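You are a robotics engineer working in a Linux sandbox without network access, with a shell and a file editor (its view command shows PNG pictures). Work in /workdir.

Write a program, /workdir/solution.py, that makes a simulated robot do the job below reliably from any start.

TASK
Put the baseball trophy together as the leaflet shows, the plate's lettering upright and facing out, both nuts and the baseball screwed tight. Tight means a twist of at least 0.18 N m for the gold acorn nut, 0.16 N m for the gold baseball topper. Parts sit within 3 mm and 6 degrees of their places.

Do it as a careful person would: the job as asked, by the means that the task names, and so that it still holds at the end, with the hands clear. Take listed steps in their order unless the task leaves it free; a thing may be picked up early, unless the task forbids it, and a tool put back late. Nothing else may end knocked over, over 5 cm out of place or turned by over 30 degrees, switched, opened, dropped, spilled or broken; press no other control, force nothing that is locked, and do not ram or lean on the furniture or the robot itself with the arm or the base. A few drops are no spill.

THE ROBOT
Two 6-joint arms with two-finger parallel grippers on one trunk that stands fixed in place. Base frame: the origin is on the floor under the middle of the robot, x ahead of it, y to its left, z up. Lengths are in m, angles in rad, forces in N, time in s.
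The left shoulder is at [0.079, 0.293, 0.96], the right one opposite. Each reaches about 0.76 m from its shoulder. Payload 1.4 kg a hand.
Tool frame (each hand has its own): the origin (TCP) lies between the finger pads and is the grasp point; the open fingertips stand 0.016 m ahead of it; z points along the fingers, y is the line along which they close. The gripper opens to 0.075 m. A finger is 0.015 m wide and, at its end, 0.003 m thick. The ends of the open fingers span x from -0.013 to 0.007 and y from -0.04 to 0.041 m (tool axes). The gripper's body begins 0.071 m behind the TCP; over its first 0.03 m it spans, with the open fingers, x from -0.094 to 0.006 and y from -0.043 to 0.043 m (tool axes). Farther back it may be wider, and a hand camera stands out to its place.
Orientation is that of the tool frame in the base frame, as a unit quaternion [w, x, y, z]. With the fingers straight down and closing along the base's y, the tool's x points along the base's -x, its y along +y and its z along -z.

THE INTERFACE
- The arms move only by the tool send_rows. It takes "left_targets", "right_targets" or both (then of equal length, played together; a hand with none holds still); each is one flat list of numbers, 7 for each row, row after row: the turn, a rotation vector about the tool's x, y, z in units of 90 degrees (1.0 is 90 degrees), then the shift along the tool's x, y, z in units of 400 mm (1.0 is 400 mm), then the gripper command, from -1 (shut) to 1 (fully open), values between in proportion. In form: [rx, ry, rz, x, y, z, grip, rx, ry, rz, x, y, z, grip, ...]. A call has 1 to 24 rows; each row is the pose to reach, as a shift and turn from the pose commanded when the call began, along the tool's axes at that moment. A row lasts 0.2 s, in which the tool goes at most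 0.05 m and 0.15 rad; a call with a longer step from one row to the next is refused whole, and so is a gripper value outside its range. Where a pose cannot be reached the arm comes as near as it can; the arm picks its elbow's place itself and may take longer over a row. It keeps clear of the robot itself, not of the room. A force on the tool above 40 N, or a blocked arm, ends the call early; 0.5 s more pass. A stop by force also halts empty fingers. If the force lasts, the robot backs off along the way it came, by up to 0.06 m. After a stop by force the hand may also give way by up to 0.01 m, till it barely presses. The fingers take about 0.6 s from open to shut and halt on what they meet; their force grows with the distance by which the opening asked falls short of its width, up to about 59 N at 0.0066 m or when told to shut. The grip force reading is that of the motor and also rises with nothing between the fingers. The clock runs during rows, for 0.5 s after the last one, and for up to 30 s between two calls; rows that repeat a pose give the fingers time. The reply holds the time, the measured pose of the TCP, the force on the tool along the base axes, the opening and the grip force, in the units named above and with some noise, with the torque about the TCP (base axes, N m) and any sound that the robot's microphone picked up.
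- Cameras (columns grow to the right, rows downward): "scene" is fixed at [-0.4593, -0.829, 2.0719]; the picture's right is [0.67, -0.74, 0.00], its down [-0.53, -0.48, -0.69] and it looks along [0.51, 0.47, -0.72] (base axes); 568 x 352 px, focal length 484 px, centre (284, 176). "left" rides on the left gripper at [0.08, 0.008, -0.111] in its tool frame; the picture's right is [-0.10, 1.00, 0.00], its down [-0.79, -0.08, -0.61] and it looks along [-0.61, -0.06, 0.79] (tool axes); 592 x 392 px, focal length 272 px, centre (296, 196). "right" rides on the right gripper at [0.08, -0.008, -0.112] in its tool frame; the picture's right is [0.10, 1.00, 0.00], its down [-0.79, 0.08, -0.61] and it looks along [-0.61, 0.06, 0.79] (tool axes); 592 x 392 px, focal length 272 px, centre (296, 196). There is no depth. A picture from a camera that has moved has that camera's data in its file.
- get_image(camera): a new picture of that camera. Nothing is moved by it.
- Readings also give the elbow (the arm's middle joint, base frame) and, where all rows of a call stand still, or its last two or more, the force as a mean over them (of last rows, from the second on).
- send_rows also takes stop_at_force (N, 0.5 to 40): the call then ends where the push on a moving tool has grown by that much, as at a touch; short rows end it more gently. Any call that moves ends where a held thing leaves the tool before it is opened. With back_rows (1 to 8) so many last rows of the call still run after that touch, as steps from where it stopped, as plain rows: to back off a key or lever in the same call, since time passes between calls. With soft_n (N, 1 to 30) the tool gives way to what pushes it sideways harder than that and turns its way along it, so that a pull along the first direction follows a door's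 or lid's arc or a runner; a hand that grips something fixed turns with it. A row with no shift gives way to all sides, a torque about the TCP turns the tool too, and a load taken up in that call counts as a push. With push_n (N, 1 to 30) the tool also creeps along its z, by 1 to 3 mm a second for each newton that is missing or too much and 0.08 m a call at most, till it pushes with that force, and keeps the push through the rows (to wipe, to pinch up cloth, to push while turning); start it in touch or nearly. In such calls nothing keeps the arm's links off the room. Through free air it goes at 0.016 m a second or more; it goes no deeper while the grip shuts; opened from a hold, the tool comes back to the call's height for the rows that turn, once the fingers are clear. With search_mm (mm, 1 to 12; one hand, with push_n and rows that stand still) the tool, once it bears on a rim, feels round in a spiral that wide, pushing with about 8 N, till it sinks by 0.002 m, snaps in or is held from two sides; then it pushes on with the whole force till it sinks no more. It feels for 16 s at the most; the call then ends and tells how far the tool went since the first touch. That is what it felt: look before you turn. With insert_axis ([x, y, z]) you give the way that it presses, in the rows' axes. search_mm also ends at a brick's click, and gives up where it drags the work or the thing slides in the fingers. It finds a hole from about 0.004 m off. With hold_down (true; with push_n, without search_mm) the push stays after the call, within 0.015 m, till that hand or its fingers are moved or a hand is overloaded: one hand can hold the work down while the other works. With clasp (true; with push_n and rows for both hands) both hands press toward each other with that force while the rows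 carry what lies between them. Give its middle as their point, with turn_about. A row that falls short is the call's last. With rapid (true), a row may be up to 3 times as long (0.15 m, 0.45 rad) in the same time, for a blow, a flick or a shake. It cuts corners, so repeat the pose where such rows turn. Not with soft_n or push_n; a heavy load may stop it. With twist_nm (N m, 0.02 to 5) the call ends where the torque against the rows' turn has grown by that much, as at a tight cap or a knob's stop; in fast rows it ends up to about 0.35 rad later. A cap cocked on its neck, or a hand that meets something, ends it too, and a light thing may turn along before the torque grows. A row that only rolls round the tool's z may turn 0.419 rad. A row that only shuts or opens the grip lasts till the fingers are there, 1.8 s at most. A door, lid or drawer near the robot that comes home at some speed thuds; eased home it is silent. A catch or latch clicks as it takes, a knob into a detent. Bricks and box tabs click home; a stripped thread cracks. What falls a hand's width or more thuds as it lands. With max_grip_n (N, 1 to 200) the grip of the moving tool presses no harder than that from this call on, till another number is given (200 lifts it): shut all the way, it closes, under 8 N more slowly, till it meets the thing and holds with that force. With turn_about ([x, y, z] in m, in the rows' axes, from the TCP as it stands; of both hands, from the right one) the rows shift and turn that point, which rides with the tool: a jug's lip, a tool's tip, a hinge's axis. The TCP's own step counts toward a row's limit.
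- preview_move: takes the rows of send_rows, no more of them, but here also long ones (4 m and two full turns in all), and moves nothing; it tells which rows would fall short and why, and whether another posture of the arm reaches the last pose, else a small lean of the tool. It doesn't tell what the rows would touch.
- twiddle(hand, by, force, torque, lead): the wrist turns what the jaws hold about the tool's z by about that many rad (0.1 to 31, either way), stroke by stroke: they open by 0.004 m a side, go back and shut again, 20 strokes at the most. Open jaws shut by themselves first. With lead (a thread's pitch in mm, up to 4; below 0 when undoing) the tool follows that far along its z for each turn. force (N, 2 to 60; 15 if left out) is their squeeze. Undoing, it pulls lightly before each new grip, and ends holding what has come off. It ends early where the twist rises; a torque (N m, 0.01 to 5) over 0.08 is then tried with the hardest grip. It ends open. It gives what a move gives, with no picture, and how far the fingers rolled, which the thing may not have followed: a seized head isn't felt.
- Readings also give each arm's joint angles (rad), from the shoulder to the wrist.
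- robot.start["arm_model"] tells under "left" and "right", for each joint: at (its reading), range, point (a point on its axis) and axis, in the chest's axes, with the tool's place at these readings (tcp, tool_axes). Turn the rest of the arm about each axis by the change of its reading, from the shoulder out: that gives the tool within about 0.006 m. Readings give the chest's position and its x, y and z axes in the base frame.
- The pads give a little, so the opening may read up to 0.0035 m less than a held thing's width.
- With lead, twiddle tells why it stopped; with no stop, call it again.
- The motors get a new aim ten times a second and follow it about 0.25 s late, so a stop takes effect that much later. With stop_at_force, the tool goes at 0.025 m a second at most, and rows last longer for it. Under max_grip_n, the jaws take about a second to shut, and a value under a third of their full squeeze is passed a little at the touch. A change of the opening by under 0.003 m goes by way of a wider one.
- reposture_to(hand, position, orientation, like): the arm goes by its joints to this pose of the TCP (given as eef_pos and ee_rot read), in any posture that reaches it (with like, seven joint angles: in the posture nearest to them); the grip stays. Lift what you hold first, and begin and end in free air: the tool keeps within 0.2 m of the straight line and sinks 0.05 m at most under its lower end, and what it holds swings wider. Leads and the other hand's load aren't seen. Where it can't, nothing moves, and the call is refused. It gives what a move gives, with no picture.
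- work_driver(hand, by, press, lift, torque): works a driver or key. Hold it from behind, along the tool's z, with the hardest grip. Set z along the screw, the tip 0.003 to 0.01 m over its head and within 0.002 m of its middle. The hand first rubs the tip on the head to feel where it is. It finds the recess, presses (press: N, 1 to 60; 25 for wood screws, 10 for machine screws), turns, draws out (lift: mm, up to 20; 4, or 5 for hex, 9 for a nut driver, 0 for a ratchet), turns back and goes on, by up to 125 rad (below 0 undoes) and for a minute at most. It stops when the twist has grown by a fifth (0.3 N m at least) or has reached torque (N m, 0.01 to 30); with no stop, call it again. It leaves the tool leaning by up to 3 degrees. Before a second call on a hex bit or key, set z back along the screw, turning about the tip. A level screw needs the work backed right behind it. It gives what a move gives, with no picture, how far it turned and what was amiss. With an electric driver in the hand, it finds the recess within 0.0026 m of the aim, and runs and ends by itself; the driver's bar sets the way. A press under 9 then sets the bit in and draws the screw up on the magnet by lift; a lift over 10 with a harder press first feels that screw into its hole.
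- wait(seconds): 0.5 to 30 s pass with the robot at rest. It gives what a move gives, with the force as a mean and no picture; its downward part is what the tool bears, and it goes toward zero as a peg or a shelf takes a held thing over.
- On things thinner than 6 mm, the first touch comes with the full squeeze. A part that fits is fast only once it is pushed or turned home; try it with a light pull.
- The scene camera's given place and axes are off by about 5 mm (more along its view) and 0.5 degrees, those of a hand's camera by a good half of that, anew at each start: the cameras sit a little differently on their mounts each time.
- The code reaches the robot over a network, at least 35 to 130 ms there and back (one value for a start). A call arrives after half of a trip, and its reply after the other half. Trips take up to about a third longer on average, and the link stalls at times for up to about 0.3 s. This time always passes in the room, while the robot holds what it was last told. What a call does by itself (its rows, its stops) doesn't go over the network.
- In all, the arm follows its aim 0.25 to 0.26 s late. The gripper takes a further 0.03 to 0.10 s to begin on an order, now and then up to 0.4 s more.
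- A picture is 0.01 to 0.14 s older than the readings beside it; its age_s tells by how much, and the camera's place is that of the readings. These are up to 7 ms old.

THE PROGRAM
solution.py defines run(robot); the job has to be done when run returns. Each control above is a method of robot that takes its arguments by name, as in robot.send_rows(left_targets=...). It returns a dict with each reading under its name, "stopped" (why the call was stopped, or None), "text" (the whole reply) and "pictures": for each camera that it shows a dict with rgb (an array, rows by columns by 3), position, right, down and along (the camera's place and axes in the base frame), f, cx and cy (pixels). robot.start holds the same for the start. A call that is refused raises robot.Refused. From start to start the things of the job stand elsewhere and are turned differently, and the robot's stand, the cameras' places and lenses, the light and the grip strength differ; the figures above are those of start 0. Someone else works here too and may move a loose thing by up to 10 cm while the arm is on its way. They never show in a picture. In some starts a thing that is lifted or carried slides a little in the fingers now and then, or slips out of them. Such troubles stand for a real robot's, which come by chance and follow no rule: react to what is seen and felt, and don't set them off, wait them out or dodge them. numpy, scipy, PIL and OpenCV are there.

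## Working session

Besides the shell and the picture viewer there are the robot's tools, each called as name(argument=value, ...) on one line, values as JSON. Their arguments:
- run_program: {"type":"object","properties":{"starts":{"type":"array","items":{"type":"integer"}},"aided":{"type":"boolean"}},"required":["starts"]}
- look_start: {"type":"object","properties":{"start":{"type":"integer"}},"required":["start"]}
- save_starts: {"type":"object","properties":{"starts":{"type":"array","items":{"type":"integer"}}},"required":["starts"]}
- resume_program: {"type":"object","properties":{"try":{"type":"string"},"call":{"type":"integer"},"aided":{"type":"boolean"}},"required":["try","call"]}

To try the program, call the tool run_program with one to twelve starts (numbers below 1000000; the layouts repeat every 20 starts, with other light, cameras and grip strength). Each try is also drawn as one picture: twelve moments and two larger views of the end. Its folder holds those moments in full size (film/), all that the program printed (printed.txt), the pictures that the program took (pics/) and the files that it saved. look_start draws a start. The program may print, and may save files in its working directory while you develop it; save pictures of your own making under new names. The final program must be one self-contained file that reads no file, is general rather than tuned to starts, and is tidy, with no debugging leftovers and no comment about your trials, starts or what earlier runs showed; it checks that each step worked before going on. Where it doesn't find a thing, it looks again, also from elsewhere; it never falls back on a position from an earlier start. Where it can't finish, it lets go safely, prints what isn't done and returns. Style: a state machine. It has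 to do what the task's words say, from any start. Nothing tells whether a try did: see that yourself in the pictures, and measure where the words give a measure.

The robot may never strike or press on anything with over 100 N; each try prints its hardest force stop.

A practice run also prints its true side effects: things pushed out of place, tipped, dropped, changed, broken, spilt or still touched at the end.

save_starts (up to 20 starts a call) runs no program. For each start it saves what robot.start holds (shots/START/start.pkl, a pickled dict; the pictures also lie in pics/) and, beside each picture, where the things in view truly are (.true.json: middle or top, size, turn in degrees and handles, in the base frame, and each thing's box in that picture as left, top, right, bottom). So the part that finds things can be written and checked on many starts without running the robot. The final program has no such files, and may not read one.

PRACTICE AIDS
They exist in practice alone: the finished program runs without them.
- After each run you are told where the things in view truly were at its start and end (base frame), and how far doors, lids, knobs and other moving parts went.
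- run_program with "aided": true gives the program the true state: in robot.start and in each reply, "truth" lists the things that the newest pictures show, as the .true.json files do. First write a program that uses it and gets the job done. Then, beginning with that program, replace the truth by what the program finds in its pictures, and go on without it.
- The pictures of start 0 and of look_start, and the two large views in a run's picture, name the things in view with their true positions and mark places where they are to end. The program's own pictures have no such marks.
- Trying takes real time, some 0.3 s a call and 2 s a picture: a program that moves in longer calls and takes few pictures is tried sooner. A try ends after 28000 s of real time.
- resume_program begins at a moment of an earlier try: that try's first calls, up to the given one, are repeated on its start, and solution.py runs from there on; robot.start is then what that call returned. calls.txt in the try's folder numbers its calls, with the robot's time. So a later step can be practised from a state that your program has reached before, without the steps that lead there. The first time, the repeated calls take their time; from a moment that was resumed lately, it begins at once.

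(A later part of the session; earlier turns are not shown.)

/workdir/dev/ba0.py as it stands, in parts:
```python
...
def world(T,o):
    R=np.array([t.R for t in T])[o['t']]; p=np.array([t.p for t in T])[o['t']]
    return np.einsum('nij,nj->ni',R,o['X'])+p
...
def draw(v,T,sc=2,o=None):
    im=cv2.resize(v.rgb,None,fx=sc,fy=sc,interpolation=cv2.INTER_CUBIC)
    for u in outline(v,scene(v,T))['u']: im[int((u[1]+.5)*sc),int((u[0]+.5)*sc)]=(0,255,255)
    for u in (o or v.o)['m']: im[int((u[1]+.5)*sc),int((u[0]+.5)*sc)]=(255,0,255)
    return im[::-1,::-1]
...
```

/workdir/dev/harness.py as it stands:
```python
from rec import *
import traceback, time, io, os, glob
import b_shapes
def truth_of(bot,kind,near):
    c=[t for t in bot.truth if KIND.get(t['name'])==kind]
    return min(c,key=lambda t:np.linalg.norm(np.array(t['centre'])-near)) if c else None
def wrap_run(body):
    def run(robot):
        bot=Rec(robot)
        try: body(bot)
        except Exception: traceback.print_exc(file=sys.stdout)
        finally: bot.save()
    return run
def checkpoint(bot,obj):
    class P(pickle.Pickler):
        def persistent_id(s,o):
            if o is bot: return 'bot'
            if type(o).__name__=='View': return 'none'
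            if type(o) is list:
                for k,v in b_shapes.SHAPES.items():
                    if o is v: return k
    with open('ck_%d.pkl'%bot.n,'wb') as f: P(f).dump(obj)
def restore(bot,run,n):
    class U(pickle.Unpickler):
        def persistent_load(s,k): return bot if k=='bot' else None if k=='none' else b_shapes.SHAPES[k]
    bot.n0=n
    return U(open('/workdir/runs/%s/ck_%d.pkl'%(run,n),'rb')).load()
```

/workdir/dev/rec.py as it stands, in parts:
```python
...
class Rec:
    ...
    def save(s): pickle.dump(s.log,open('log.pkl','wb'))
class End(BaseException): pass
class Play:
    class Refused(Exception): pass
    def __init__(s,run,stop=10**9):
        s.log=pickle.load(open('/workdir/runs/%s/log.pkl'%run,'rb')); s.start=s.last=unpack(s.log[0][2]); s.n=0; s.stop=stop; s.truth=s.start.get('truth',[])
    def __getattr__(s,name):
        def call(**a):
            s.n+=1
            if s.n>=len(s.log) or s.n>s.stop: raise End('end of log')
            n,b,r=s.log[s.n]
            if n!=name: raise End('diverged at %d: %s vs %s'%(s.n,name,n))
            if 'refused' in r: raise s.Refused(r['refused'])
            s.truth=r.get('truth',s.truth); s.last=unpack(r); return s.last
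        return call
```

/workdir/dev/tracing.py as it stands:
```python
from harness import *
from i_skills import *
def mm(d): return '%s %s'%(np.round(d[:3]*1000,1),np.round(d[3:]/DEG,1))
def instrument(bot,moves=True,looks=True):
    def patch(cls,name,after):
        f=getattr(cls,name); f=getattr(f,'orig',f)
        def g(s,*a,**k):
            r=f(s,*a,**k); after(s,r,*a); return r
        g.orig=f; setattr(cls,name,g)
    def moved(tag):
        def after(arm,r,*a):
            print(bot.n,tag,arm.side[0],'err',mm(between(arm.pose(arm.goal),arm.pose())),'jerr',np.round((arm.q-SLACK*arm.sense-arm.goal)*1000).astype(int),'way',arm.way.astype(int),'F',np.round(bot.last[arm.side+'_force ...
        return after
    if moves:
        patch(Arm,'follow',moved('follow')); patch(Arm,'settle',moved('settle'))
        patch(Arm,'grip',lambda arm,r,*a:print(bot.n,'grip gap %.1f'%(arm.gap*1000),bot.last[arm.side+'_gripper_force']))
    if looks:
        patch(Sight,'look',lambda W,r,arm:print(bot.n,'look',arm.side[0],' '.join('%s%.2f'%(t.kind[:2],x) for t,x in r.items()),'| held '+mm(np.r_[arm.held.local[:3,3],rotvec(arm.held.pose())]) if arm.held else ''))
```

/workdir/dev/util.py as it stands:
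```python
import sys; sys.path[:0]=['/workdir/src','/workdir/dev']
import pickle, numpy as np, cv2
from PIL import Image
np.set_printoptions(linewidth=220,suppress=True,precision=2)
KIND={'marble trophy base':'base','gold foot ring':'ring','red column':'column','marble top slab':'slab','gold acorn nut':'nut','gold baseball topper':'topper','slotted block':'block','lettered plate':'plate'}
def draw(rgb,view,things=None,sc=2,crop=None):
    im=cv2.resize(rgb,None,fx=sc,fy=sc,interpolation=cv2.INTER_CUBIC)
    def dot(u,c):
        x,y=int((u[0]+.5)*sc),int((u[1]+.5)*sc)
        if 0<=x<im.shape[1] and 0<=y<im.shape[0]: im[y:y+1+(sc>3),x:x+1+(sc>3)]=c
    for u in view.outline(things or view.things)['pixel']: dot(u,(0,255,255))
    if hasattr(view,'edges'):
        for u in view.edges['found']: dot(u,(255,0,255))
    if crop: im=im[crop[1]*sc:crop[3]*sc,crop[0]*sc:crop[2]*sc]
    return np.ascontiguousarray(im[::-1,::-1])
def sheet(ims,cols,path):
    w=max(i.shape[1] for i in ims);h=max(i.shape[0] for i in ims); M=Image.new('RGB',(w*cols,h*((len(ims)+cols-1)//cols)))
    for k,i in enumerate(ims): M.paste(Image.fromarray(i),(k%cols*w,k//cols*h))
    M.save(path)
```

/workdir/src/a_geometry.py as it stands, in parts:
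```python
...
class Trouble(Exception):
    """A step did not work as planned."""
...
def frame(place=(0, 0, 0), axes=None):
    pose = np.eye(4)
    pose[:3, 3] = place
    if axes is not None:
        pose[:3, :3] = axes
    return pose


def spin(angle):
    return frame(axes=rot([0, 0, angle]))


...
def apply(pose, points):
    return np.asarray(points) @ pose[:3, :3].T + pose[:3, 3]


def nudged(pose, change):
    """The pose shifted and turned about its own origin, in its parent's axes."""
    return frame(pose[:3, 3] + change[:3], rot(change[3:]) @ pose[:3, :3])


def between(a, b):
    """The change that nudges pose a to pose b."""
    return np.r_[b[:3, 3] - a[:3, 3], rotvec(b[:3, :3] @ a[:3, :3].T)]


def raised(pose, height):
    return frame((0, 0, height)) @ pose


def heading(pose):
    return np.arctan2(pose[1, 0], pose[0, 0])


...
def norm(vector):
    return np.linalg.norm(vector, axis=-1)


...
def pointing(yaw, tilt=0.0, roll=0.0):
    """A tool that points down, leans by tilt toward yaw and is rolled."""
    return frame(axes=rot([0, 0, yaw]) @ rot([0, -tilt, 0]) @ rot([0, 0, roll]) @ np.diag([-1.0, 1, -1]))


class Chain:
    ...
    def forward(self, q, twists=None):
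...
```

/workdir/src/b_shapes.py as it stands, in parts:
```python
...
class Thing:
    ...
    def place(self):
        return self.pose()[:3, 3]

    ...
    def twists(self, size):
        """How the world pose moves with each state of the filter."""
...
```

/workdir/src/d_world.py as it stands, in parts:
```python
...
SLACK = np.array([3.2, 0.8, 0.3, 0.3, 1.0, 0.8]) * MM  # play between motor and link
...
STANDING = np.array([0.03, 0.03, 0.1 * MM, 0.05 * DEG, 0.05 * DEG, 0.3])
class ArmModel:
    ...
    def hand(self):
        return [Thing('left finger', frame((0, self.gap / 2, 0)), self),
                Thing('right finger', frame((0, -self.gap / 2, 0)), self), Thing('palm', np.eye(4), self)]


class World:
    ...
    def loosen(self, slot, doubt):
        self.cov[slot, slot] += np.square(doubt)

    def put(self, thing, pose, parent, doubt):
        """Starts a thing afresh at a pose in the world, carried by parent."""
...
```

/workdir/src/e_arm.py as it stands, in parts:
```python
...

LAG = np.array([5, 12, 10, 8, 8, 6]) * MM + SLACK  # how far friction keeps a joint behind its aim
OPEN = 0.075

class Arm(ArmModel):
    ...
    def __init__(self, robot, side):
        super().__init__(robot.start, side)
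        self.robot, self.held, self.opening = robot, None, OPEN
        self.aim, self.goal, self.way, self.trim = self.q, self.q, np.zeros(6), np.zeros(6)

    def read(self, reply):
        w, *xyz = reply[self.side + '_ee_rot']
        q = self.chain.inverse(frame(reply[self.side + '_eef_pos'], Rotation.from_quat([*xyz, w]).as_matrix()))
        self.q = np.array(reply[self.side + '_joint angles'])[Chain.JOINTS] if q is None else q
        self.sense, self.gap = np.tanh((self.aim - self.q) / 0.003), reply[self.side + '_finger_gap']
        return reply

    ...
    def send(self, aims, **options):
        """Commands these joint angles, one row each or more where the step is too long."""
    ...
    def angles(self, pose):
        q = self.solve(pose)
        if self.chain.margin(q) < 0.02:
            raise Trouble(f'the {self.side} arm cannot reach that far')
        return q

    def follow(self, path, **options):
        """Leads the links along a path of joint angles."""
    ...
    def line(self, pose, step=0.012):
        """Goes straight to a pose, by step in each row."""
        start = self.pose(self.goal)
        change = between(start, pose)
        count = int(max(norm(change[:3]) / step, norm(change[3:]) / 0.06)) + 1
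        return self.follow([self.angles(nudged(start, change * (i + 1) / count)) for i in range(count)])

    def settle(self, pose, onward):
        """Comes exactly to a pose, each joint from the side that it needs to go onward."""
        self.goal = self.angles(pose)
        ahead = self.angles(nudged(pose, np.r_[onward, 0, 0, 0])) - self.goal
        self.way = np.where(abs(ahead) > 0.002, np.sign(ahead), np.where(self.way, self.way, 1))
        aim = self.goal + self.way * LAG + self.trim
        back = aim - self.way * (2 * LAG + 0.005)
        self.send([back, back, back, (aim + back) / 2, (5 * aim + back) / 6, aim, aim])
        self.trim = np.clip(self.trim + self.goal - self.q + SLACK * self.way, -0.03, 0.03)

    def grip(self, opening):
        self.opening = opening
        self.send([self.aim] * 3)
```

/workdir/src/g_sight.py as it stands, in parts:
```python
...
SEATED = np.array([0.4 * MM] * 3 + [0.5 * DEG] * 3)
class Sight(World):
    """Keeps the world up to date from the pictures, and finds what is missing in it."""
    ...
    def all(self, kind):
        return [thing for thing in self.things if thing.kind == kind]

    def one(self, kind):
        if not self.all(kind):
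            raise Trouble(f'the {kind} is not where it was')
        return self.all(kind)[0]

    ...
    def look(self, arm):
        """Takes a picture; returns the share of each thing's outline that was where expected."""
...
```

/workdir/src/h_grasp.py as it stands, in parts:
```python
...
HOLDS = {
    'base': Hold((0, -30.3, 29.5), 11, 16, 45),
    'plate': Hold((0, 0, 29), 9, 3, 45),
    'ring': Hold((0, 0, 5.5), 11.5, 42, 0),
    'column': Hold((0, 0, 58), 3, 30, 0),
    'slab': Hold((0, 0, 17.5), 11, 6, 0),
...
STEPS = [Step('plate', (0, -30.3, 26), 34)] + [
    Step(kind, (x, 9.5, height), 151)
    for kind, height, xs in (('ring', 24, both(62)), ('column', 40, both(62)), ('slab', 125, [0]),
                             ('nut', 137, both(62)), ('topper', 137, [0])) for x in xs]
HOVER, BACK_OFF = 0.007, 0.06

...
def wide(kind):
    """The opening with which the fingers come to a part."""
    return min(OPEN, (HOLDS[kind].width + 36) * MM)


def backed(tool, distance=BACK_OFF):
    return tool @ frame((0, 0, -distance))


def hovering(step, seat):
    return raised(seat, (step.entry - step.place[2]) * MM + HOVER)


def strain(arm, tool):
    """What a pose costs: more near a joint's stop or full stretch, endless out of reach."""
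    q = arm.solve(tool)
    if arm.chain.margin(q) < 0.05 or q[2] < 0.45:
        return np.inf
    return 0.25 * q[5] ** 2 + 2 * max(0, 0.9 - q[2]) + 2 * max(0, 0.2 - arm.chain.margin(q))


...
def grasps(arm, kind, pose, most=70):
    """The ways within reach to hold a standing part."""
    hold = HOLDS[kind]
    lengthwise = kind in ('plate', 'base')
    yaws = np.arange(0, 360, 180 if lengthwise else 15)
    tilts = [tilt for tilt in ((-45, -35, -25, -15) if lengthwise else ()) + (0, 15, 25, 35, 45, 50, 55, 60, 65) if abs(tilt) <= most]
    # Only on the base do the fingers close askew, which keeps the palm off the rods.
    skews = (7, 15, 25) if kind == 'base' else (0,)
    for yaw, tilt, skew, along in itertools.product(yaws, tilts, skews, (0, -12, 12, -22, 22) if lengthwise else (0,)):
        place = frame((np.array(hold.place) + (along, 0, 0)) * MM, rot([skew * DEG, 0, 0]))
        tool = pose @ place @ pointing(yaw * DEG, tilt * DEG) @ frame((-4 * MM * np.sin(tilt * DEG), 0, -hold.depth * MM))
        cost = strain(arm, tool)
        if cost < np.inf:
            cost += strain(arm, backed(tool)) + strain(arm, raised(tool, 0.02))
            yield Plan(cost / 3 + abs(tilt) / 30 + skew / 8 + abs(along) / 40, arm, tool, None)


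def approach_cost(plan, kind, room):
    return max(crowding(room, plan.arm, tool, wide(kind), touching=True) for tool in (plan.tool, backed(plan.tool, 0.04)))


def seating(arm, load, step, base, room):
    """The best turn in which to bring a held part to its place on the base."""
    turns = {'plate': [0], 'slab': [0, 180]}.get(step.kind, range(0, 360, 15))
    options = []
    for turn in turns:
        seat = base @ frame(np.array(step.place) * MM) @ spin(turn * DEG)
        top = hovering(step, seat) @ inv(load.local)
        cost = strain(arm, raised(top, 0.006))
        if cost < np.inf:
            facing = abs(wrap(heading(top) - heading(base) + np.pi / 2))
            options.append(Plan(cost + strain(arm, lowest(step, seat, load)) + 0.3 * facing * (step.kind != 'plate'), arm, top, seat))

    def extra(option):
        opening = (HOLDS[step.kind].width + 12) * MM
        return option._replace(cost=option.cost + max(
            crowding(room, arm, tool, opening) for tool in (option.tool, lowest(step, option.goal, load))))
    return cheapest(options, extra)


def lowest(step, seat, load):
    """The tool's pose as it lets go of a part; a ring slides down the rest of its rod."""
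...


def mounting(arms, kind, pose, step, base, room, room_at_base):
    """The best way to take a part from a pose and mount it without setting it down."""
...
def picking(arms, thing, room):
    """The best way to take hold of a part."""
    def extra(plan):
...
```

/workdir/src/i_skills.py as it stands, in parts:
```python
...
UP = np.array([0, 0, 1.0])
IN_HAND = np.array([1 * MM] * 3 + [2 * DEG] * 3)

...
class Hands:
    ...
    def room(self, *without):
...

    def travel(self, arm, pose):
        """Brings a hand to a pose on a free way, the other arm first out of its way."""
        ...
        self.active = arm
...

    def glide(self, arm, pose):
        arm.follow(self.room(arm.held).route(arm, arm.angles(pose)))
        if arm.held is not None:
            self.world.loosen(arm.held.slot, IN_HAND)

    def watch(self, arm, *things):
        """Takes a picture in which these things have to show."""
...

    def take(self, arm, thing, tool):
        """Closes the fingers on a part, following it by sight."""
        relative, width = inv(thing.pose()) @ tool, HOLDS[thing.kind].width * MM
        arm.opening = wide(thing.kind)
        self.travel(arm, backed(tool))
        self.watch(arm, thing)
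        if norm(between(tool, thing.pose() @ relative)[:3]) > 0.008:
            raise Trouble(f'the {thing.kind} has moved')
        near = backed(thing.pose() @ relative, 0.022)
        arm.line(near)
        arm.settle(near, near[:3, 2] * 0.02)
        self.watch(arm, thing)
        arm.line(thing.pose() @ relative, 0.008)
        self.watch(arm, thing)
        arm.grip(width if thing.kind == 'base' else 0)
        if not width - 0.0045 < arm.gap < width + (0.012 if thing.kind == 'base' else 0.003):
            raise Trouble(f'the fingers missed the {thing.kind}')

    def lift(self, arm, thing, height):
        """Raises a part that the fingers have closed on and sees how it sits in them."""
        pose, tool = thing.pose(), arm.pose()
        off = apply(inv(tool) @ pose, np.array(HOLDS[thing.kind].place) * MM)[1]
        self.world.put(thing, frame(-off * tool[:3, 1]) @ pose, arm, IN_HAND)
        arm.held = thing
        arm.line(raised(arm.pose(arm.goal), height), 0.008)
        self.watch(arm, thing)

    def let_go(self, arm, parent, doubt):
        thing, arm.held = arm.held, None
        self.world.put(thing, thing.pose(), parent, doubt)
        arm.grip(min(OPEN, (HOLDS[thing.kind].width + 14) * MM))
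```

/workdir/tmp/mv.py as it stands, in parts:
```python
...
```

```bash
cd /workdir; python3 - <<'E'
p='src/e_arm.py'; s=open(p).read()
s=s.replace("""LAG = np.array([5, 12, 10, 8, 8, 6]) * MM + SLACK  # how far friction keeps a joint behind its aim
""","""LAG = np.array([5.3, 13, 9, 6.5, 9, 6.5]) * MM + SLACK  # how far friction keeps a joint behind its aim
STIFFNESS = np.array([80, 80, 80, 12, 12, 12])  # N m per rad
""")
old=s[s.index("    def settle("):s.index("    def grip(")]
new='''    def error(self):
        """How far each link is short of its goal."""
        return self.goal - self.q + SLACK * self.sense

    def settle(self, pose, tolerance):
        """Comes exactly to a pose, each joint from the side that it needs to go on downward."""
        self.goal = self.angles(pose)
        ahead = self.angles(raised(pose, -0.015)) - self.goal
        self.way = np.where(abs(ahead) > 0.002, np.sign(ahead), np.where(self.way, self.way, 1))
        for _ in range(4):
            aim = self.goal + self.way * LAG + self.trim
            back = aim - self.way * (2 * LAG + 0.012)
            self.send([back, back, back, (aim + back) / 2, (5 * aim + back) / 6, aim, aim])
            if norm(between(self.pose(), pose)[:3] * [1, 1, 0.5]) < tolerance:
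                break
            self.trim = np.clip(self.trim + 0.8 * self.error(), -0.05, 0.05)

    def brace(self, force):
        """Leads the soft joints by as much as they give when the tool exerts a force."""
        wrench = np.r_[force, np.cross(self.pose()[:3, 3], force)]
        self.trim = wrench @ self.chain.twists(self.q) / STIFFNESS

    def relax(self):
        """Stays where the hand is and stops pushing."""
        self.aim_at_rest()
        self.send([self.q] * 2)

    def aim_at_rest(self):
        self.goal, self.way, self.trim = self.q, np.zeros(6), np.zeros(6)

'''
s=s.replace(old,new)
s=s.replace("self.aim, self.goal, self.way, self.trim = self.q, self.q, np.zeros(6), np.zeros(6)\n        self.read","self.aim = self.q\n        self.aim_at_rest()\n        self.read")
open(p,'w').write(s)

p='src/h_grasp.py'; s=open(p).read()
s=s.replace('''def backed(tool, distance=BACK_OFF):
    return tool @ frame((0, 0, -distance))


''','')
s=s.replace("strain(arm, backed(tool)) + strain(arm, raised(tool, 0.02))","strain(arm, raised(tool, BACK_OFF))").replace("cost / 3 +","cost / 2 +")
s=s.replace("for tool in (plan.tool, backed(plan.tool, 0.04)))","for tool in (raised(plan.tool, height) for height in (0, 0.025, BACK_OFF)))")
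s=s.replace("HOVER, BACK_OFF = 0.007, 0.06","HOVER, BACK_OFF = 0.007, 0.05")
s=s.replace("skews = (7, 15, 25)","skews = (0, 4, 8)").replace("skew / 8","skew / 5")
s=s.replace("(0, -12, 12, -22, 22) if lengthwise","(0, -6, 6, -12, 12, -22, 22) if lengthwise").replace("(-45, -35, -25, -15) if lengthwise","(-45, -40, -35, -25, -15, 40) if lengthwise")
s=s.replace("return min(OPEN, (HOLDS[kind].width + 36) * MM)","return min(OPEN, (HOLDS[kind].width + (16 if kind == 'base' else 24)) * MM)")
open(p,'w').write(s)

p='src/i_skills.py'; s=open(p).read()
s=s[:s.index("    def take(")]
s=s.replace("        arm.follow(self.room(arm.held)","        arm.trim = np.zeros(6)\n        arm.follow(self.room(arm.held)")
s+='''    def take(self, arm, thing, tool):
        """Closes the fingers on a part, following it by sight."""
        relative, width = inv(thing.pose()) @ tool, HOLDS[thing.kind].width * MM
        arm.opening = wide(thing.kind)
        self.travel(arm, raised(tool, BACK_OFF))
        self.watch(arm, thing)
        if norm(between(tool, thing.pose() @ relative)[:3]) > 0.008:
            raise Trouble(f'the {thing.kind} has moved')
        arm.line(raised(thing.pose() @ relative, 0.018))
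        self.watch(arm, thing)
        arm.settle(raised(thing.pose() @ relative, 0.012), 0.001)
        arm.line(thing.pose() @ relative, 0.006)
        self.watch(arm, thing)
        arm.grip(0)
        if not width - 0.0045 < arm.gap < width + 0.003:
            raise Trouble(f'the fingers missed the {thing.kind}')

    def drag(self, arm, base, site):
        """Slides the base over the table by its holder."""
        start = base.pose()
        relative, change = inv(start) @ arm.pose(arm.goal), between(start, site)
        self.world.put(base, start, arm, IN_HAND)
        arm.held = base
        arm.brace(DRAG_FORCE * change[:3] / norm(change[:3]))
        for share in np.linspace(0, 1, int(norm(change[:3]) / 0.04) + 2)[1:]:
            arm.line(nudged(start, change * share) @ relative, 0.006)
            arm.trim = np.clip(arm.trim + 0.6 * arm.error(), -0.2, 0.2)
            self.world.loosen(base.slot, IN_HAND)
            self.watch(arm, base)
        arm.relax()
        self.put_down(arm)

    def lift(self, arm, thing):
        """Raises a part that the fingers have closed on and sees how it sits in them."""
        pose, tool = thing.pose(), arm.pose()
        off = apply(inv(tool) @ pose, np.array(HOLDS[thing.kind].place) * MM)[1]
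        self.world.put(thing, frame(-off * tool[:3, 1]) @ pose, arm, IN_HAND)
        arm.held = thing
        arm.line(raised(arm.pose(arm.goal), 0.03), 0.008)
        self.watch(arm, thing)

    def let_go(self, arm, pose, parent, doubt):
        """Opens the fingers and lifts them clear of the part, which then is at pose."""
        thing, arm.held = arm.held, None
        self.world.put(thing, pose, parent, doubt)
        arm.grip(wide(thing.kind))
        arm.trim = np.zeros(6)
        arm.line(raised(arm.pose(), 0.04))
        self.watch(arm, thing)

    def put_down(self, arm):
        pose = arm.held.pose()
        self.let_go(arm, frame((*pose[:2, 3], TOP)) @ spin(heading(pose)), None, STANDING * [0.1, 0.1, 1, 1, 1, 0.2])

    def align(self, arm, step, turn):
        """Brings the held part right over its place, looking until it is."""
        base, thing = self.world.one('base'), arm.held
        for attempt in range(5):
            self.watch(arm, base, thing)
            over = hovering(step, seat_on(base.pose(), step, turn))
            miss = between(thing.pose(), over)
            print('   align', np.round(miss[:3] * 1000, 1), np.round(miss[3:] / DEG, 1))
            if attempt and norm(miss[:2]) < 0.0005 and abs(miss[2]) < 0.002 and norm(miss[3:]) < 0.6 * DEG:
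                return
            arm.settle(over @ inv(thing.local), 0.0004)

    def sink(self, arm, depth):
        """Lowers the hand; returns by how much it fell short."""
        goal = raised(arm.pose(arm.goal), -depth)
        arm.line(goal, 0.003 if depth < 0.02 else 0.008)
        return arm.pose()[2, 3] - goal[2, 3]
'''
s=s.replace("IN_HAND =","DRAG_FORCE = 7\nIN_HAND =")
open(p,'w').write(s)

p='src/h_grasp.py'; s=open(p).read()
s=s.replace("def hovering(",'''def seat_on(base, step, turn=0.0):
    return base @ frame(np.array(step.place) * MM) @ spin(turn)


def hovering(''').replace("seat = base @ frame(np.array(step.place) * MM) @ spin(turn * DEG)","seat = seat_on(base, step, turn * DEG)")
open(p,'w').write(s)

s=open('dev/tracing.py').read()
s=s.replace("""'jerr',np.round((arm.q-SLACK*arm.sense-arm.goal)*1000).astype(int),'way',arm.way.astype(int),""","""'trim',np.round(arm.trim*1000).astype(int),""")
open('dev/tracing.py','w').write(s)
E
cat > solution.py <<'E'
import sys; sys.path.insert(0,'/workdir/dev')
from tracing import *
def body(bot):
    H=restore(bot,'011_start16',22); W=H.world; instrument(bot)
    B=W.one('base'); room=H.room(B); room.points=np.vstack([room.points,apply(B.pose(),SKINS['base'][SKINS['base'][:,2]>.04])])
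    p=picking(H.arms[:1],B,room); arm=p.arm; print(p.cost,arm.side,p.tool)
    H.take(arm,B,p.tool); checkpoint(bot,H)
    site=frame((.375,-.185,TOP))@spin(-85*DEG)
    H.drag(arm,B,site); print('base',mm(between(site,B.pose())))
    checkpoint(bot,H)
    for step in (STEPS[2],STEPS[4]):
        T=min([t for t in W.all(step.kind) if t.parent is None],key=lambda t:t.place()[1])
        p=mounting(H.arms,step.kind,T.pose(),step,B.pose(),H.room(T),H.room(T)); arm=p.arm; print(step,p.cost,arm.side)
        H.take(arm,T,p.tool); H.lift(arm,T); checkpoint(bot,H)
        p=seating(arm,T,step,B.pose(),H.room(T)); turn=heading(inv(B.pose())@p.goal)
        H.travel(arm,raised(p.tool,.006)); H.align(arm,step,turn); checkpoint(bot,H)
        short=H.sink(arm,HOVER+.007); print('short',short); W.look(arm)
        if short>.003: return
        seat=seat_on(B.pose(),step,turn)
        short=H.sink(arm,arm.pose(arm.goal)[2,3]-lowest(step,seat,T)[2,3]+.002); print('short',short); W.look(arm)
        H.let_go(arm,seat,B,SEATED*3); print(mm(between(seat,T.pose()))); checkpoint(bot,H)
run=wrap_run(body)
E
```

```text
(no output)
```

resume_program(try="011_start16", call=22)

```text
start 16: the program ran to its end; ended at 155 s after 64 calls; force stops 0; side effects: none; picture: runs/015_start16/film.png
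truly, at the start (base frame, m): lettered plate middle [0.286, -0.038, 0.744], turned -67.0 degrees; gold foot ring middle [0.383, 0.056, 0.728], turned 62.0 degrees; red column middle [0.5, -0.027, 0.762], turned 62.0 degrees; gold foot ring middle [0.46, -0.351, 0.728], turned 31.0 degrees; red column middle [0.331, -0.389, 0.762], turned -89.0 degrees; marble top slab middle [0.412, -0.507, 0.733], turned -95.0 degrees; gold acorn nut middle [0.554, 0.052, 0.74], turned 52.0 degrees; gold acorn nut middle [0.302, -0.296, 0.74], turned -144.0 degrees; gold baseball topper middle [0.498, 0.228, 0.763], turned -95.0 degrees; slotted block middle [0.286, -0.038, 0.726], turned -67.0 degrees; marble trophy base middle [0.433, -0.162, 0.796], turned -93.0 degrees; leaflet middle [0.713, -0.184, 0.853], turned -95.0 degrees
truly, at the end (base frame, m): lettered plate middle [0.286, -0.038, 0.744], turned -67.0 degrees; gold foot ring middle [0.383, 0.056, 0.728], turned 62.0 degrees; red column middle [0.5, -0.027, 0.762], turned 62.0 degrees; gold foot ring middle [0.392, -0.241, 0.752], turned 36.0 degrees; red column middle [0.331, -0.389, 0.762], turned -89.0 degrees; marble top slab middle [0.412, -0.507, 0.733], turned -95.0 degrees; gold acorn nut middle [0.554, 0.052, 0.74], turned 52.0 degrees; gold acorn nut middle [0.302, -0.296, 0.74], turned -144.0 degrees; marble trophy base middle [0.376, -0.179, 0.796], turned -85.0 degrees; folded grey jeans middle [0.48, 0.607, 0.76], turned -92.0 degrees; folded grey jeans middle [0.488, 0.608, 0.733], turned -95.0 degrees; slotted block middle [0.286, -0.038, 0.726], turned -67.0 degrees; leaflet middle [0.713, -0.184, 0.853], turned -95.0 degrees
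 0.  16.2] [ 0.7 -0.7  5.4]
   align [ 0.9 -2.6 -6. ] [-0.8  0.7  0. ]
57 settle r err [-0.6  0.5  0.3] [ 0.  -0.2  0.2] trim [-2 -2 -4  4  2  0] F [-0. -0.  2.]
58 look r ba0.69 co1.00 ri0.98 ri0.95 bl0.93 pl0.97 co0.50 sl1.00 | held [-1.8  0.  16.2] [-0.  -0.5  5.6]
   align [ 0.5 -0.4 -0.1] [-0.   0.4 -0.1]
62 settle r err [-0.4 -1.   0.3] [ 0.   0.1 -0.2] trim [-1 -1 -3  1  0 -4] F [-0. -0.  2.]
63 look r ba0.68 co1.00 ri1.00 ri0.95 bl0.93 pl1.00 co0.47 sl0.97 | held [-1.8  0.  16.3] [ 0.  -0.2  5.4]
   align [ 0.1  1.1 -0.2] [-0.1  0.2  0.1]
67 settle r err [0.9 1.  1.2] [-0.1 -0.3  0.1] trim [-3 -3 -4  4  1 -4] F [ 0. -0.  0.]
68 look r ba0.70 co1.00 ri0.98 ri0.93 bl0.91 pl0.97 co0.46 sl0.99 | held [-1.8  0.  16.3] [-0.2 -0.4  5.5]
   align [-1.1 -0.7 -1.1] [ 0.1  0.4 -0. ]
72 settle r err [0.  0.8 0.8] [-0.1 -0.3  0. ] trim [-3  2 -4  4  0 -6] F [-0.  0.  1.]
73 look r ba0.71 co0.98 ri0.96 ri0.95 bl0.93 pl0.97 co0.47 sl1.00 | held [-1.9  0.  16.3] [-0.1 -0.5  5.5]
   align [-0.1 -0.6 -0.8] [ 0.1  0.5 -0. ]
77 settle r err [ 0.4 -0.5  1.6] [ 0.1 -0.1 -0.2] trim [-1  0 -1  1  2 -2] F [ 1. -1. -0.]
78 follow r err [-0.4  0.4  0.2] [ 0.1  0.2 -0.1] trim [-1  0 -1  1  2 -2] F [ 0. -1.  1.]
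short 0.000234755318036739
79 look r ba0.74 co0.98 ri0.98 ri0.88 bl0.92 pl0.93 co0.50 sl1.00 | held [-1.9  0.  16.3] [ 0.2 -0.2  5.4]
80 follow r err [-0.1  0.3 -1.1] [ 0.1 -0.  -0.1] trim [-1  0 -1  1  2 -2] F [ 1. -1.  0.]
short -0.0010521160828872445
81 look r ba0.77 co0.97 ri0.96 bl0.88 co0.00 sl0.93 | held [-1.9  0.  16.3] [ 0.  -0.3  5.4]
82 grip gap 65.8 0.0
83 follow r err [-1.5  1.7 -0.9] [-0.   0.1  0.2] trim [0 0 0 0 0 0] F [-1. -0. -2.]
84 look r ba0.71 co0.97 ri1.00 ri0.98 bl0.92 pl0.90 co0.62 sl0.99 
[ 0.5 -0.2 -0.2] [ 0.2  0.2 -0. ]
Step(kind='column', place=(62, 9.5, 40), entry=151) 0.2632120234294021 right
85 follow r err [-2.  -1.2 -1.3] [-0.1  0.3 -0.2] trim [0 0 0 0 0 0] F [-1. -0.  2.]
86 look r ba0.85 nu0.91 ri0.94 co0.00 sl0.84 
Traceback (most recent call last):
  File "/workdir/dev/harness.py", line 10, in run
    try: body(bot)
         ~~~~^^^^^
  File "solution.py", line 14, in body
    H.take(arm,T,p.tool); H.lift(arm,T); checkpoint(bot,H)
    ~~~~~~^^^^^^^^^^^^^^
  File "/workdir/src/i_skills.py", line 52, in take
    self.watch(arm, thing)
    ~~~~~~~~~~^^^^^^^^^^^^
  File "/workdir/src/i_skills.py", line 45, in watch
    raise Trouble(f'the {thing.kind} is not where it should be')
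a_geometry.Trouble: the column is not where it should be
```

```bash
cd /workdir; cat $(ls -d runs/* | tail -1)/printed.txt | cut -c1-170
```

```text
2.988730001043405 right [[-0.01 -0.99  0.15  0.41]
 [-0.97  0.05  0.25 -0.16]
 [-0.26 -0.14 -0.96  0.76]
 [ 0.    0.    0.    1.  ]]
24 follow r err [-3.7  1.9 -2.2] [0.2 0.3 0.2] trim [0 0 0 0 0 0] F [-0.  0.  2.]
25 look r ba0.64 co0.75 bl0.81 pl0.48 
26 follow r err [-2.6  1.3 -2.1] [ 0.2  0.4 -0.2] trim [0 0 0 0 0 0] F [-0. -1.  2.]
27 look r ba0.59 co0.68 ri1.00 bl0.91 pl0.68 
29 settle r err [ 0.1  0.3 -0.7] [ 0.2  0.1 -0.2] trim [-2 -2 -3  1  2 -1] F [ 0. -0.  2.]
30 follow r err [-1.4  0.2  0.2] [ 0.1  0.3 -0.2] trim [-2 -2 -3  1  2 -1] F [ 0. -0.  3.]
31 look r ba0.65 co0.50 bl0.98 
32 grip gap 15.8 60.1
33 follow r err [-3.4  2.2  0.8] [0.5 0.4 0.5] trim [  2  17  37 141  -7  27] F [6. 4. 1.]
34 look r ba0.38 co0.57 bl0.65 | held [ 10.4 -31.8  44.2] [  3.9  -0.1 -86.5]
35 follow r err [0.8 3.7 0.8] [1.  0.1 0.1] trim [ -1  22  32 139   0  28] F [6. 5. 1.]
36 look r ba0.36 co0.42 | held [ 10.9 -31.8  43.9] [  4.3  -0.1 -82.8]
38 grip gap 31.7 0.0
39 follow r err [-0.   1.2  0.6] [ 0.  -0.   0.3] trim [0 0 0 0 0 0] F [ 0.  0. -2.]
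40 look r ba0.72 co0.99 bl0.95 
base [ 9.6  6.  -0. ] [-0.   0.   0.6]
Step(kind='ring', place=(62, 9.5, 24), entry=151) 0.34580224550131805 right
42 follow r err [-0.4 -0.9 -0.1] [-0.1  0.1 -0.4] trim [0 0 0 0 0 0] F [ 0. -0.  2.]
43 look r ba0.59 ri1.00 sl0.66 
44 follow r err [-1.2  0.4 -0.6] [0.  0.3 0.1] trim [0 0 0 0 0 0] F [-0.  1.  1.]
45 look r ba0.49 ri0.96 sl0.64 
46 settle r err [-0.1  0.9 -0.1] [ 0.  -0.1  0.1] trim [0 0 0 0 0 0] F [0. 0. 1.]
47 follow r err [-0.9  0.6  0.1] [0.1 0.  0.1] trim [0 0 0 0 0 0] F [-0.  0.  1.]
48 look r ba0.42 ri0.71 sl0.55 
49 grip gap 40.8 60.0
50 follow r err [ 0.5 -0.3 -1.3] [ 0.1 -0.   0.2] trim [0 0 0 0 0 0] F [-2.  0. -2.]
51 look r ba0.55 ri0.88 sl0.73 | held [-1.7  0.1 16.2] [-0.8 -0.6  0. ]
52 follow r err [-0.7  2.5 -0.3] [0.2 0.3 0.2] trim [0 0 0 0 0 0] F [-1.  0.  1.]
53 look r ba0.70 co0.96 ri1.00 ri0.91 bl0.92 pl0.81 co0.47 sl0.99 | held [-1.7  0.  16.2] [ 0.7 -0.7  5.4]
   align [ 0.9 -2.6 -6. ] [-0.8  0.7  0. ]
57 settle r err [-0.6  0.5  0.3] [ 0.  -0.2  0.2] trim [-2 -2 -4  4  2  0] F [-0. -0.  2.]
58 look r ba0.69 co1.00 ri0.98 ri0.95 bl0.93 pl0.97 co0.50 sl1.00 | held [-1.8  0.  16.2] [-0.  -0.5  5.6]
   align [ 0.5 -0.4 -0.1] [-0.   0.4 -0.1]
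62 settle r err [-0.4 -1.   0.3] [ 0.   0.1 -0.2] trim [-1 -1 -3  1  0 -4] F [-0. -0.  2.]
63 look r ba0.68 co1.00 ri1.00 ri0.95 bl0.93 pl1.00 co0.47 sl0.97 | held [-1.8  0.  16.3] [ 0.  -0.2  5.4]
   align [ 0.1  1.1 -0.2] [-0.1  0.2  0.1]
67 settle r err [0.9 1.  1.2] [-0.1 -0.3  0.1] trim [-3 -3 -4  4  1 -4] F [ 0. -0.  0.]
68 look r ba0.70 co1.00 ri0.98 ri0.93 bl0.91 pl0.97 co0.46 sl0.99 | held [-1.8  0.  16.3] [-0.2 -0.4  5.5]
   align [-1.1 -0.7 -1.1] [ 0.1  0.4 -0. ]
72 settle r err [0.  0.8 0.8] [-0.1 -0.3  0. ] trim [-3  2 -4  4  0 -6] F [-0.  0.  1.]
73 look r ba0.71 co0.98 ri0.96 ri0.95 bl0.93 pl0.97 co0.47 sl1.00 | held [-1.9  0.  16.3] [-0.1 -0.5  5.5]
   align [-0.1 -0.6 -0.8] [ 0.1  0.5 -0. ]
77 settle r err [ 0.4 -0.5  1.6] [ 0.1 -0.1 -0.2] trim [-1  0 -1  1  2 -2] F [ 1. -1. -0.]
78 follow r err [-0.4  0.4  0.2] [ 0.1  0.2 -0.1] trim [-1  0 -1  1  2 -2] F [ 0. -1.  1.]
short 0.000234755318036739
79 look r ba0.74 co0.98 ri0.98 ri0.88 bl0.92 pl0.93 co0.50 sl1.00 | held [-1.9  0.  16.3] [ 0.2 -0.2  5.4]
80 follow r err [-0.1  0.3 -1.1] [ 0.1 -0.  -0.1] trim [-1  0 -1  1  2 -2] F [ 1. -1.  0.]
short -0.0010521160828872445
81 look r ba0.77 co0.97 ri0.96 bl0.88 co0.00 sl0.93 | held [-1.9  0.  16.3] [ 0.  -0.3  5.4]
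82 grip gap 65.8 0.0
83 follow r err [-1.5  1.7 -0.9] [-0.   0.1  0.2] trim [0 0 0 0 0 0] F [-1. -0. -2.]
84 look r ba0.71 co0.97 ri1.00 ri0.98 bl0.92 pl0.90 co0.62 sl0.99 
[ 0.5 -0.2 -0.2] [ 0.2  0.2 -0. ]
Step(kind='column', place=(62, 9.5, 40), entry=151) 0.2632120234294021 right
85 follow r err [-2.  -1.2 -1.3] [-0.1  0.3 -0.2] trim [0 0 0 0 0 0] F [-1. -0.  2.]
86 look r ba0.85 nu0.91 ri0.94 co0.00 sl0.84 
Traceback (most recent call last):
  File "/workdir/dev/harness.py", line 10, in run
    try: body(bot)
         ~~~~^^^^^
  File "solution.py", line 14, in body
    H.take(arm,T,p.tool); H.lift(arm,T); checkpoint(bot,H)
    ~~~~~~^^^^^^^^^^^^^^
  File "/workdir/src/i_skills.py", line 52, in take
    self.watch(arm, thing)
    ~~~~~~~~~~^^^^^^^^^^^^
  File "/workdir/src/i_skills.py", line 45, in watch
    raise Trouble(f'the {thing.kind} is not where it should be')
a_geometry.Trouble: the column is not where it should be
```

```bash
cd /workdir; python3 - <<'E'
p='/workdir/dev/rec.py'; s=open(p).read()
s=s.replace("""s.n=0; s.stop=stop;""","""s.k=0; s.stop=stop;""").replace("class Play:\n","class Play:\n    n0=0\n    n=property(lambda s:s.k+s.n0)\n    def save(s): pass\n")
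s=s.replace("""            s.n+=1
            if s.n>=len(s.log) or s.n>s.stop: raise End('end of log')
            n,b,r=s.log[s.n]""","""            s.k+=1
            if s.k>=len(s.log) or s.n>s.stop: raise End('end of log')
            n,b,r=s.log[s.k]""")
open(p,'w').write(s)
p='/workdir/dev/tracing.py'; s=open(p).read()
s+='''    def overlay(W,r,arm):
        im=draw(np.clip(W.view.image,0,255).astype(np.uint8),W.view,W.things+arm.hand(),sc=2)
        Image.fromarray(im).save('ov_%d.jpg'%bot.n,quality=90)
    if isinstance(bot,Play):
        f=Sight.look
        def g(W,arm):
            r=f(W,arm); overlay(W,r,arm); return r
        g.orig=getattr(f,'orig',f); Sight.look=g
'''
open(p,'w').write(s)
E
cat > tmp/replay.py <<'E'
import sys,os,glob; sys.path.insert(0,'/workdir/dev')
from harness import *
run=os.path.basename(glob.glob('/workdir/runs/%s*'%sys.argv[1])[0])
os.makedirs('/workdir/tmp/ov',exist_ok=True); os.chdir('/workdir/tmp/ov'); os.system('rm -f *')
G={}; exec(open('/workdir/runs/%s/solution.py'%run).read(),G)
bot=Play(run,int(sys.argv[2]) if len(sys.argv)>2 else 10**9)
try: G['body'](bot)
except End as e: print(e)
E
python3 tmp/replay.py 015 >/dev/null 2>&1; cd tmp/ov; python3 ../mv.py ../a.png 2 0.7 - ov_34.jpg ov_73.jpg ov_81.jpg ov_86.jpg
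```

```text
(no output)
```

View /workdir/tmp/a.png

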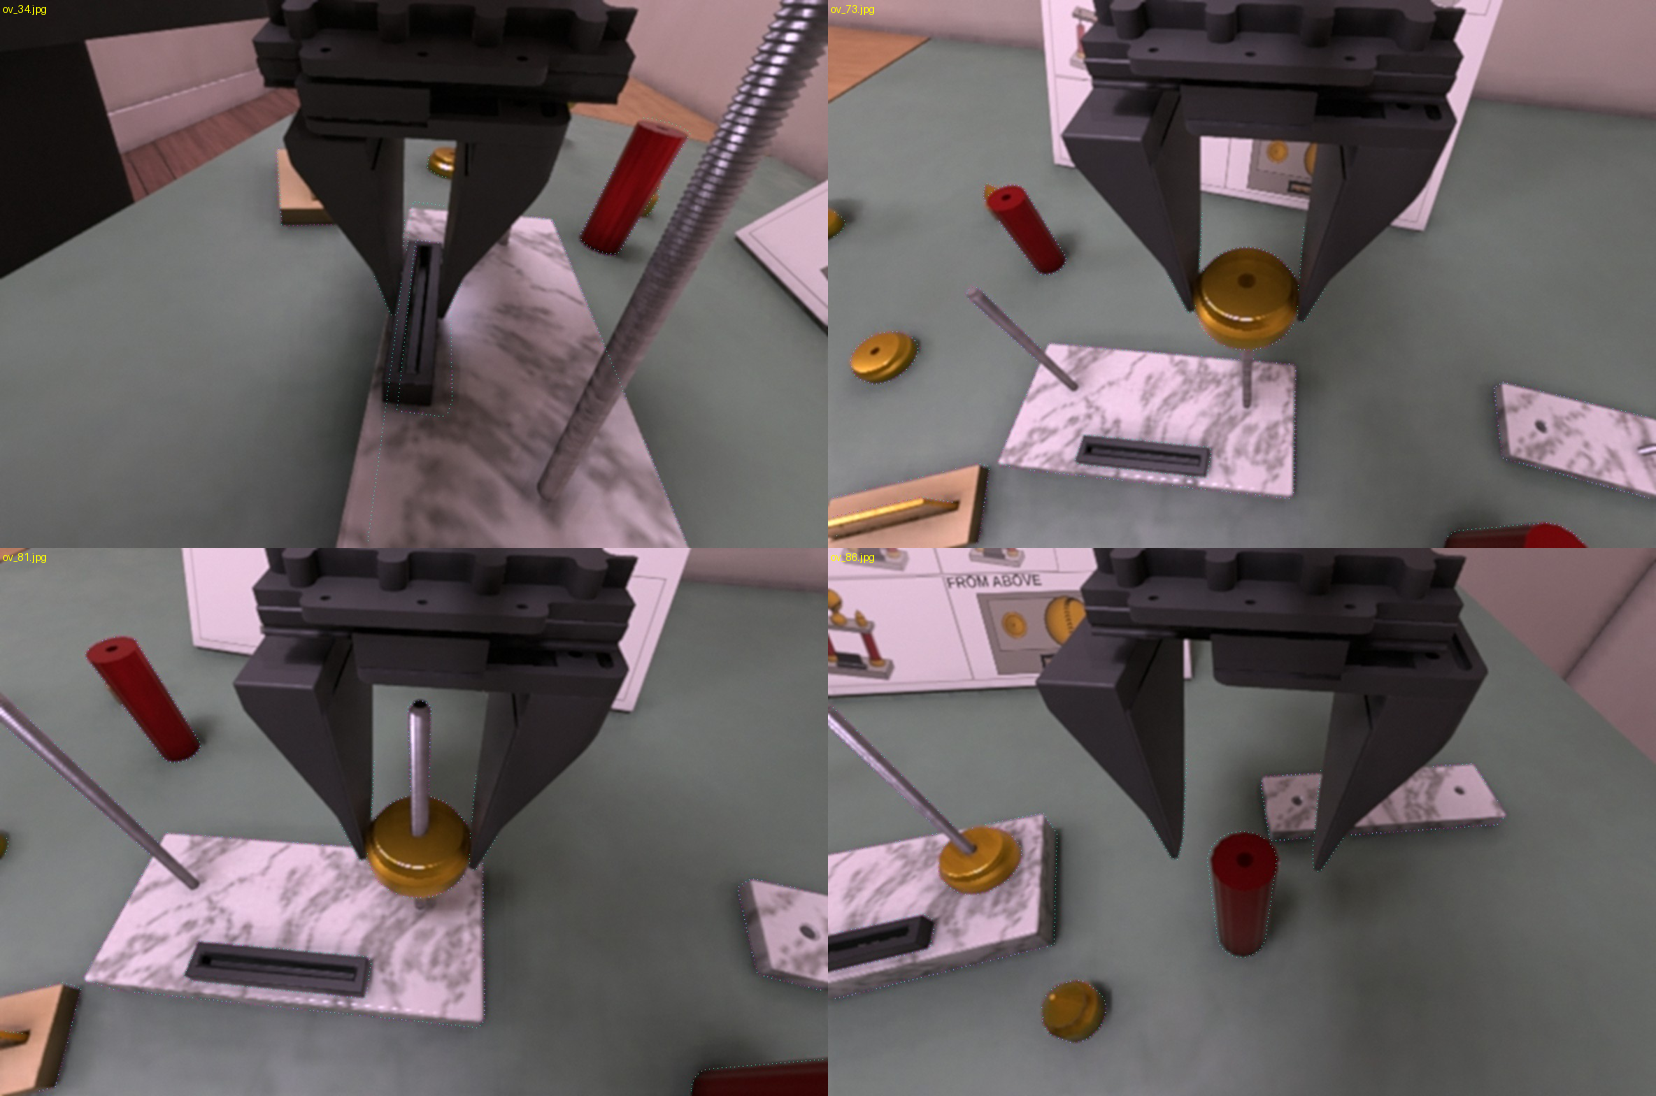

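```bash
cd /workdir; ls runs/015_start16/*.pkl; cat > solution.py <<'E'
import sys; sys.path.insert(0,'/workdir/dev')
from tracing import *
def body(bot):
    H=restore(bot,'011_start16',22); W=H.world; arm=H.arms[0]; out=[]
    P=frame((.39,-.24,.93))@pointing(0.2)
    H.travel(arm,P); q0=arm.goal.copy(); way=np.sign(arm.angles(raised(P,-.015))-q0); way[[0,4,5]]=1; print(way)
    def go(d,mode):
        aim=arm.angles(frame(d)@P)+way*LAG; back=aim-way*(2*LAG+.012)
        if mode==0: arm.send([back, back, back, (aim + back) / 2, (5 * aim + back) / 6, aim, aim])
        if mode==1: arm.send([back, back]+list(np.linspace(back,aim,15))+[aim]*2)
        if mode==2: arm.send([back, back,back,aim,aim,aim])
        if mode==3:
            s=np.array([1,1,1,1,1,1]); a=arm.angles(frame(d)@P)
            arm.send([a+s*LAG*k for k in (2,2,-1.8,-1.8,1.5,1.5,-1.25,-1.25,1.05,1.05,-.85,-.85,.6,.6,-.3,0,0)])
        return np.r_[(np.array(bot.last['right_eef_pos'])-arm.chain.forward(arm.angles(frame(d)@P))[:3,3])*1000]
    np.set_printoptions(precision=1,linewidth=300)
    for mode in (0,1,2,3):
        print('mode',mode); print(np.array([go(np.zeros(3),mode) for k in range(6)]+[go(np.array([1,1,.3])*k*.0004,mode) for k in range(1,13)]).T)
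run=wrap_run(body)
E
python3 - <<'E'
from PIL import Image; import numpy as np,glob
f=sorted(glob.glob('/workdir/runs/015_start16/pics/*right.png'))[-1]; im=np.array(Image.open(f))[::-1,::-1].astype(float)
for y in (240,255,270,285):
    r=im[y,272:324:2]; L=np.log(r+6); a=L[:,0]-L[:,1]; b=L[:,2]-L[:,1]; print(np.round(a-a[0],1)); print(np.round(b-b[0],1)); print(r[:,1].astype(int))
E
```

```text
runs/015_start16/ck_32.pkl
runs/015_start16/ck_40.pkl
runs/015_start16/ck_51.pkl
runs/015_start16/ck_77.pkl
runs/015_start16/ck_84.pkl
runs/015_start16/log.pkl
[0.  0.  0.3 0.4 0.7 1.1 1.5 2.1 1.9 2.1 2.  2.  2.  2.  2.  2.  2.1 2.1
 2.  1.9 1.5 1.  0.5 0.3 0.1 0. ]
[ 0.   0.  -0.1 -0.  -0.   0.   0.   0.3  0.2  0.4  0.3  0.3  0.4  0.4
  0.4  0.4  0.3  0.4  0.3  0.2  0.  -0.  -0.  -0.1 -0.  -0. ]
[97 90 54 49 32 19 11  4  6  4  4  5  4  4  4  4  3  3  4  5  9 16 30 36
 54 61]
[0.  0.  0.1 0.3 0.4 0.7 0.7 0.7 0.9 1.  1.  1.  1.1 1.  1.  1.  1.  0.9
 0.7 0.7 0.7 0.4 0.3 0.1 0.  0. ]
[ 0.   0.   0.  -0.  -0.  -0.  -0.  -0.  -0.   0.   0.  -0.   0.   0.
  0.  -0.  -0.   0.  -0.  -0.  -0.1 -0.  -0.  -0.1 -0.1 -0.1]
[99 99 89 51 48 32 29 30 24 20 20 21 18 20 19 19 18 19 25 26 24 37 40 39
 41 43]
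[ 0.  -0.   0.   0.1  0.3  0.4  0.6  0.6  0.7  0.9  0.9  0.8  0.8  0.8
  0.8  0.8  0.8  0.6  0.6  0.6  0.3  0.2  0.1  0.   0.   0. ]
[ 0.   0.   0.   0.  -0.  -0.  -0.  -0.  -0.   0.   0.  -0.  -0.  -0.1
 -0.  -0.  -0.  -0.  -0.1 -0.  -0.  -0.1 -0.1 -0.1 -0.1 -0. ]
[97 91 86 73 50 45 32 36 31 23 24 24 24 24 24 23 23 29 31 28 40 41 38 40
 47 53]
[ 0.  -0.  -0.  -0.   0.   0.1  0.3  0.5  0.5  0.7  0.7  0.7  0.7  0.7
  0.7  0.7  0.6  0.5  0.4  0.1  0.   0.  -0.  -0.  -0.   0. ]
[ 0.   0.   0.  -0.   0.  -0.  -0.1 -0.1 -0.1 -0.1 -0.  -0.1 -0.1 -0.
 -0.  -0.1 -0.1 -0.  -0.1 -0.   0.   0.  -0.  -0.  -0.  -0. ]
[95 94 90 87 83 69 35 31 32 27 25 25 25 26 25 23 27 29 25 51 64 68 75 79
 84 82]
```

resume_program(try="011_start16", call=22)

```text
start 16: the program ran to its end; ended at 271 s after 73 calls; force stops 0; side effects: none; picture: runs/016_start16/film.png
truly, at the start (base frame, m): lettered plate middle [0.286, -0.038, 0.744], turned -67.0 degrees; gold foot ring middle [0.383, 0.056, 0.728], turned 62.0 degrees; red column middle [0.5, -0.027, 0.762], turned 62.0 degrees; gold foot ring middle [0.46, -0.351, 0.728], turned 31.0 degrees; red column middle [0.331, -0.389, 0.762], turned -89.0 degrees; marble top slab middle [0.412, -0.507, 0.733], turned -95.0 degrees; gold acorn nut middle [0.554, 0.052, 0.74], turned 52.0 degrees; gold acorn nut middle [0.302, -0.296, 0.74], turned -144.0 degrees; gold baseball topper middle [0.498, 0.228, 0.763], turned -95.0 degrees; slotted block middle [0.286, -0.038, 0.726], turned -67.0 degrees; marble trophy base middle [0.433, -0.162, 0.796], turned -93.0 degrees; leaflet middle [0.713, -0.184, 0.853], turned -95.0 degrees
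truly, at the end (base frame, m): lettered plate middle [0.286, -0.038, 0.744], turned -67.0 degrees; gold foot ring middle [0.383, 0.056, 0.728], turned 62.0 degrees; red column middle [0.5, -0.027, 0.762], turned 62.0 degrees; gold foot ring middle [0.46, -0.351, 0.728], turned 31.0 degrees; red column middle [0.331, -0.389, 0.762], turned -89.0 degrees; marble top slab middle [0.412, -0.507, 0.733], turned -95.0 degrees; gold acorn nut middle [0.554, 0.052, 0.74], turned 52.0 degrees; gold acorn nut middle [0.302, -0.296, 0.74], turned -144.0 degrees; gold baseball topper middle [0.498, 0.228, 0.763], turned -95.0 degrees; marble trophy base middle [0.433, -0.162, 0.796], turned -93.0 degrees; slotted block middle [0.286, -0.038, 0.726], turned -67.0 degrees; folded grey jeans middle [0.48, 0.607, 0.76], turned -92.0 degrees; leaflet middle [0.713, -0.184, 0.853], turned -95.0 degrees; folded grey jeans middle [0.488, 0.608, 0.733], turned -95.0 degrees
[ 1.  1.  1. -1.  1.  1.]
mode 0
[[-0.7  0.2 -1.3 -0.3 -0.6 -0.8 -0.5 -1.2 -0.2 -0.3 -0.3 -0.2 -0.3 -0.3 -0.4 -0.7 -0.4 -0.5]
 [ 0.3  1.   1.5  0.7  1.6  2.3  1.4  1.4  1.7  1.7  0.9  1.2  0.9  1.   1.5  1.7  1.   1.7]
 [-1.  -0.2 -1.2 -0.8 -2.1 -1.5 -1.6 -1.3 -1.2 -1.9 -1.  -0.8 -1.1 -0.5 -0.8 -2.  -2.4 -1.8]]
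mode 1
[[-0.7 -0.2 -0.2 -0.6 -0.8 -0.4 -0.6 -0.3  0.2 -1.1  0.2 -0.  -0.4  0.3  0.1 -0.  -0.7 -0.4]
 [ 1.   1.2  1.8  1.3  0.3  1.2  0.8  1.1  0.8  0.9  1.5  0.8  1.5  0.7  1.   0.9  0.8  1.2]
 [-3.8 -2.6 -1.8 -2.2 -3.3 -3.4 -1.7 -2.1 -2.2 -4.6 -2.2 -1.4 -2.7 -2.1 -2.4 -2.6 -4.6 -3.9]]
mode 2
[[ 0.1  0.8  0.5  1.4  0.8  1.8  1.1  0.6  0.9 -0.6  0.4  0.9  0.5  1.7  1.   0.5  1.9  0.3]
 [ 0.8  1.2  0.1  1.1  1.5  0.3  0.2  0.3 -0.4  1.3  1.2  0.7  1.  -0.7 -0.1  0.2  1.3  1.1]
 [-1.9 -1.  -0.9 -0.6 -3.1 -1.4 -0.8 -3.5 -0.7 -5.  -0.5 -0.7 -1.3 -0.4 -0.3 -1.5 -0.1 -2.9]]
mode 3
[[ 1.1  1.6  1.   0.4  1.2  0.1  0.4  1.6  0.1  0.4  0.1  0.4  1.   0.6  0.6  0.3  1.1  0.7]
 [ 0.3 -0.   0.6 -0.8  0.5  0.6 -0.  -0.2  0.3  0.3 -0.   0.1  0.2  0.1  0.5  0.5  0.1  0.5]
 [-2.3 -1.8 -2.3 -1.2 -0.3 -2.  -0.8 -1.8 -1.5 -1.  -3.3 -1.8 -1.5 -1.9 -3.2 -2.1 -2.  -2.1]]
```

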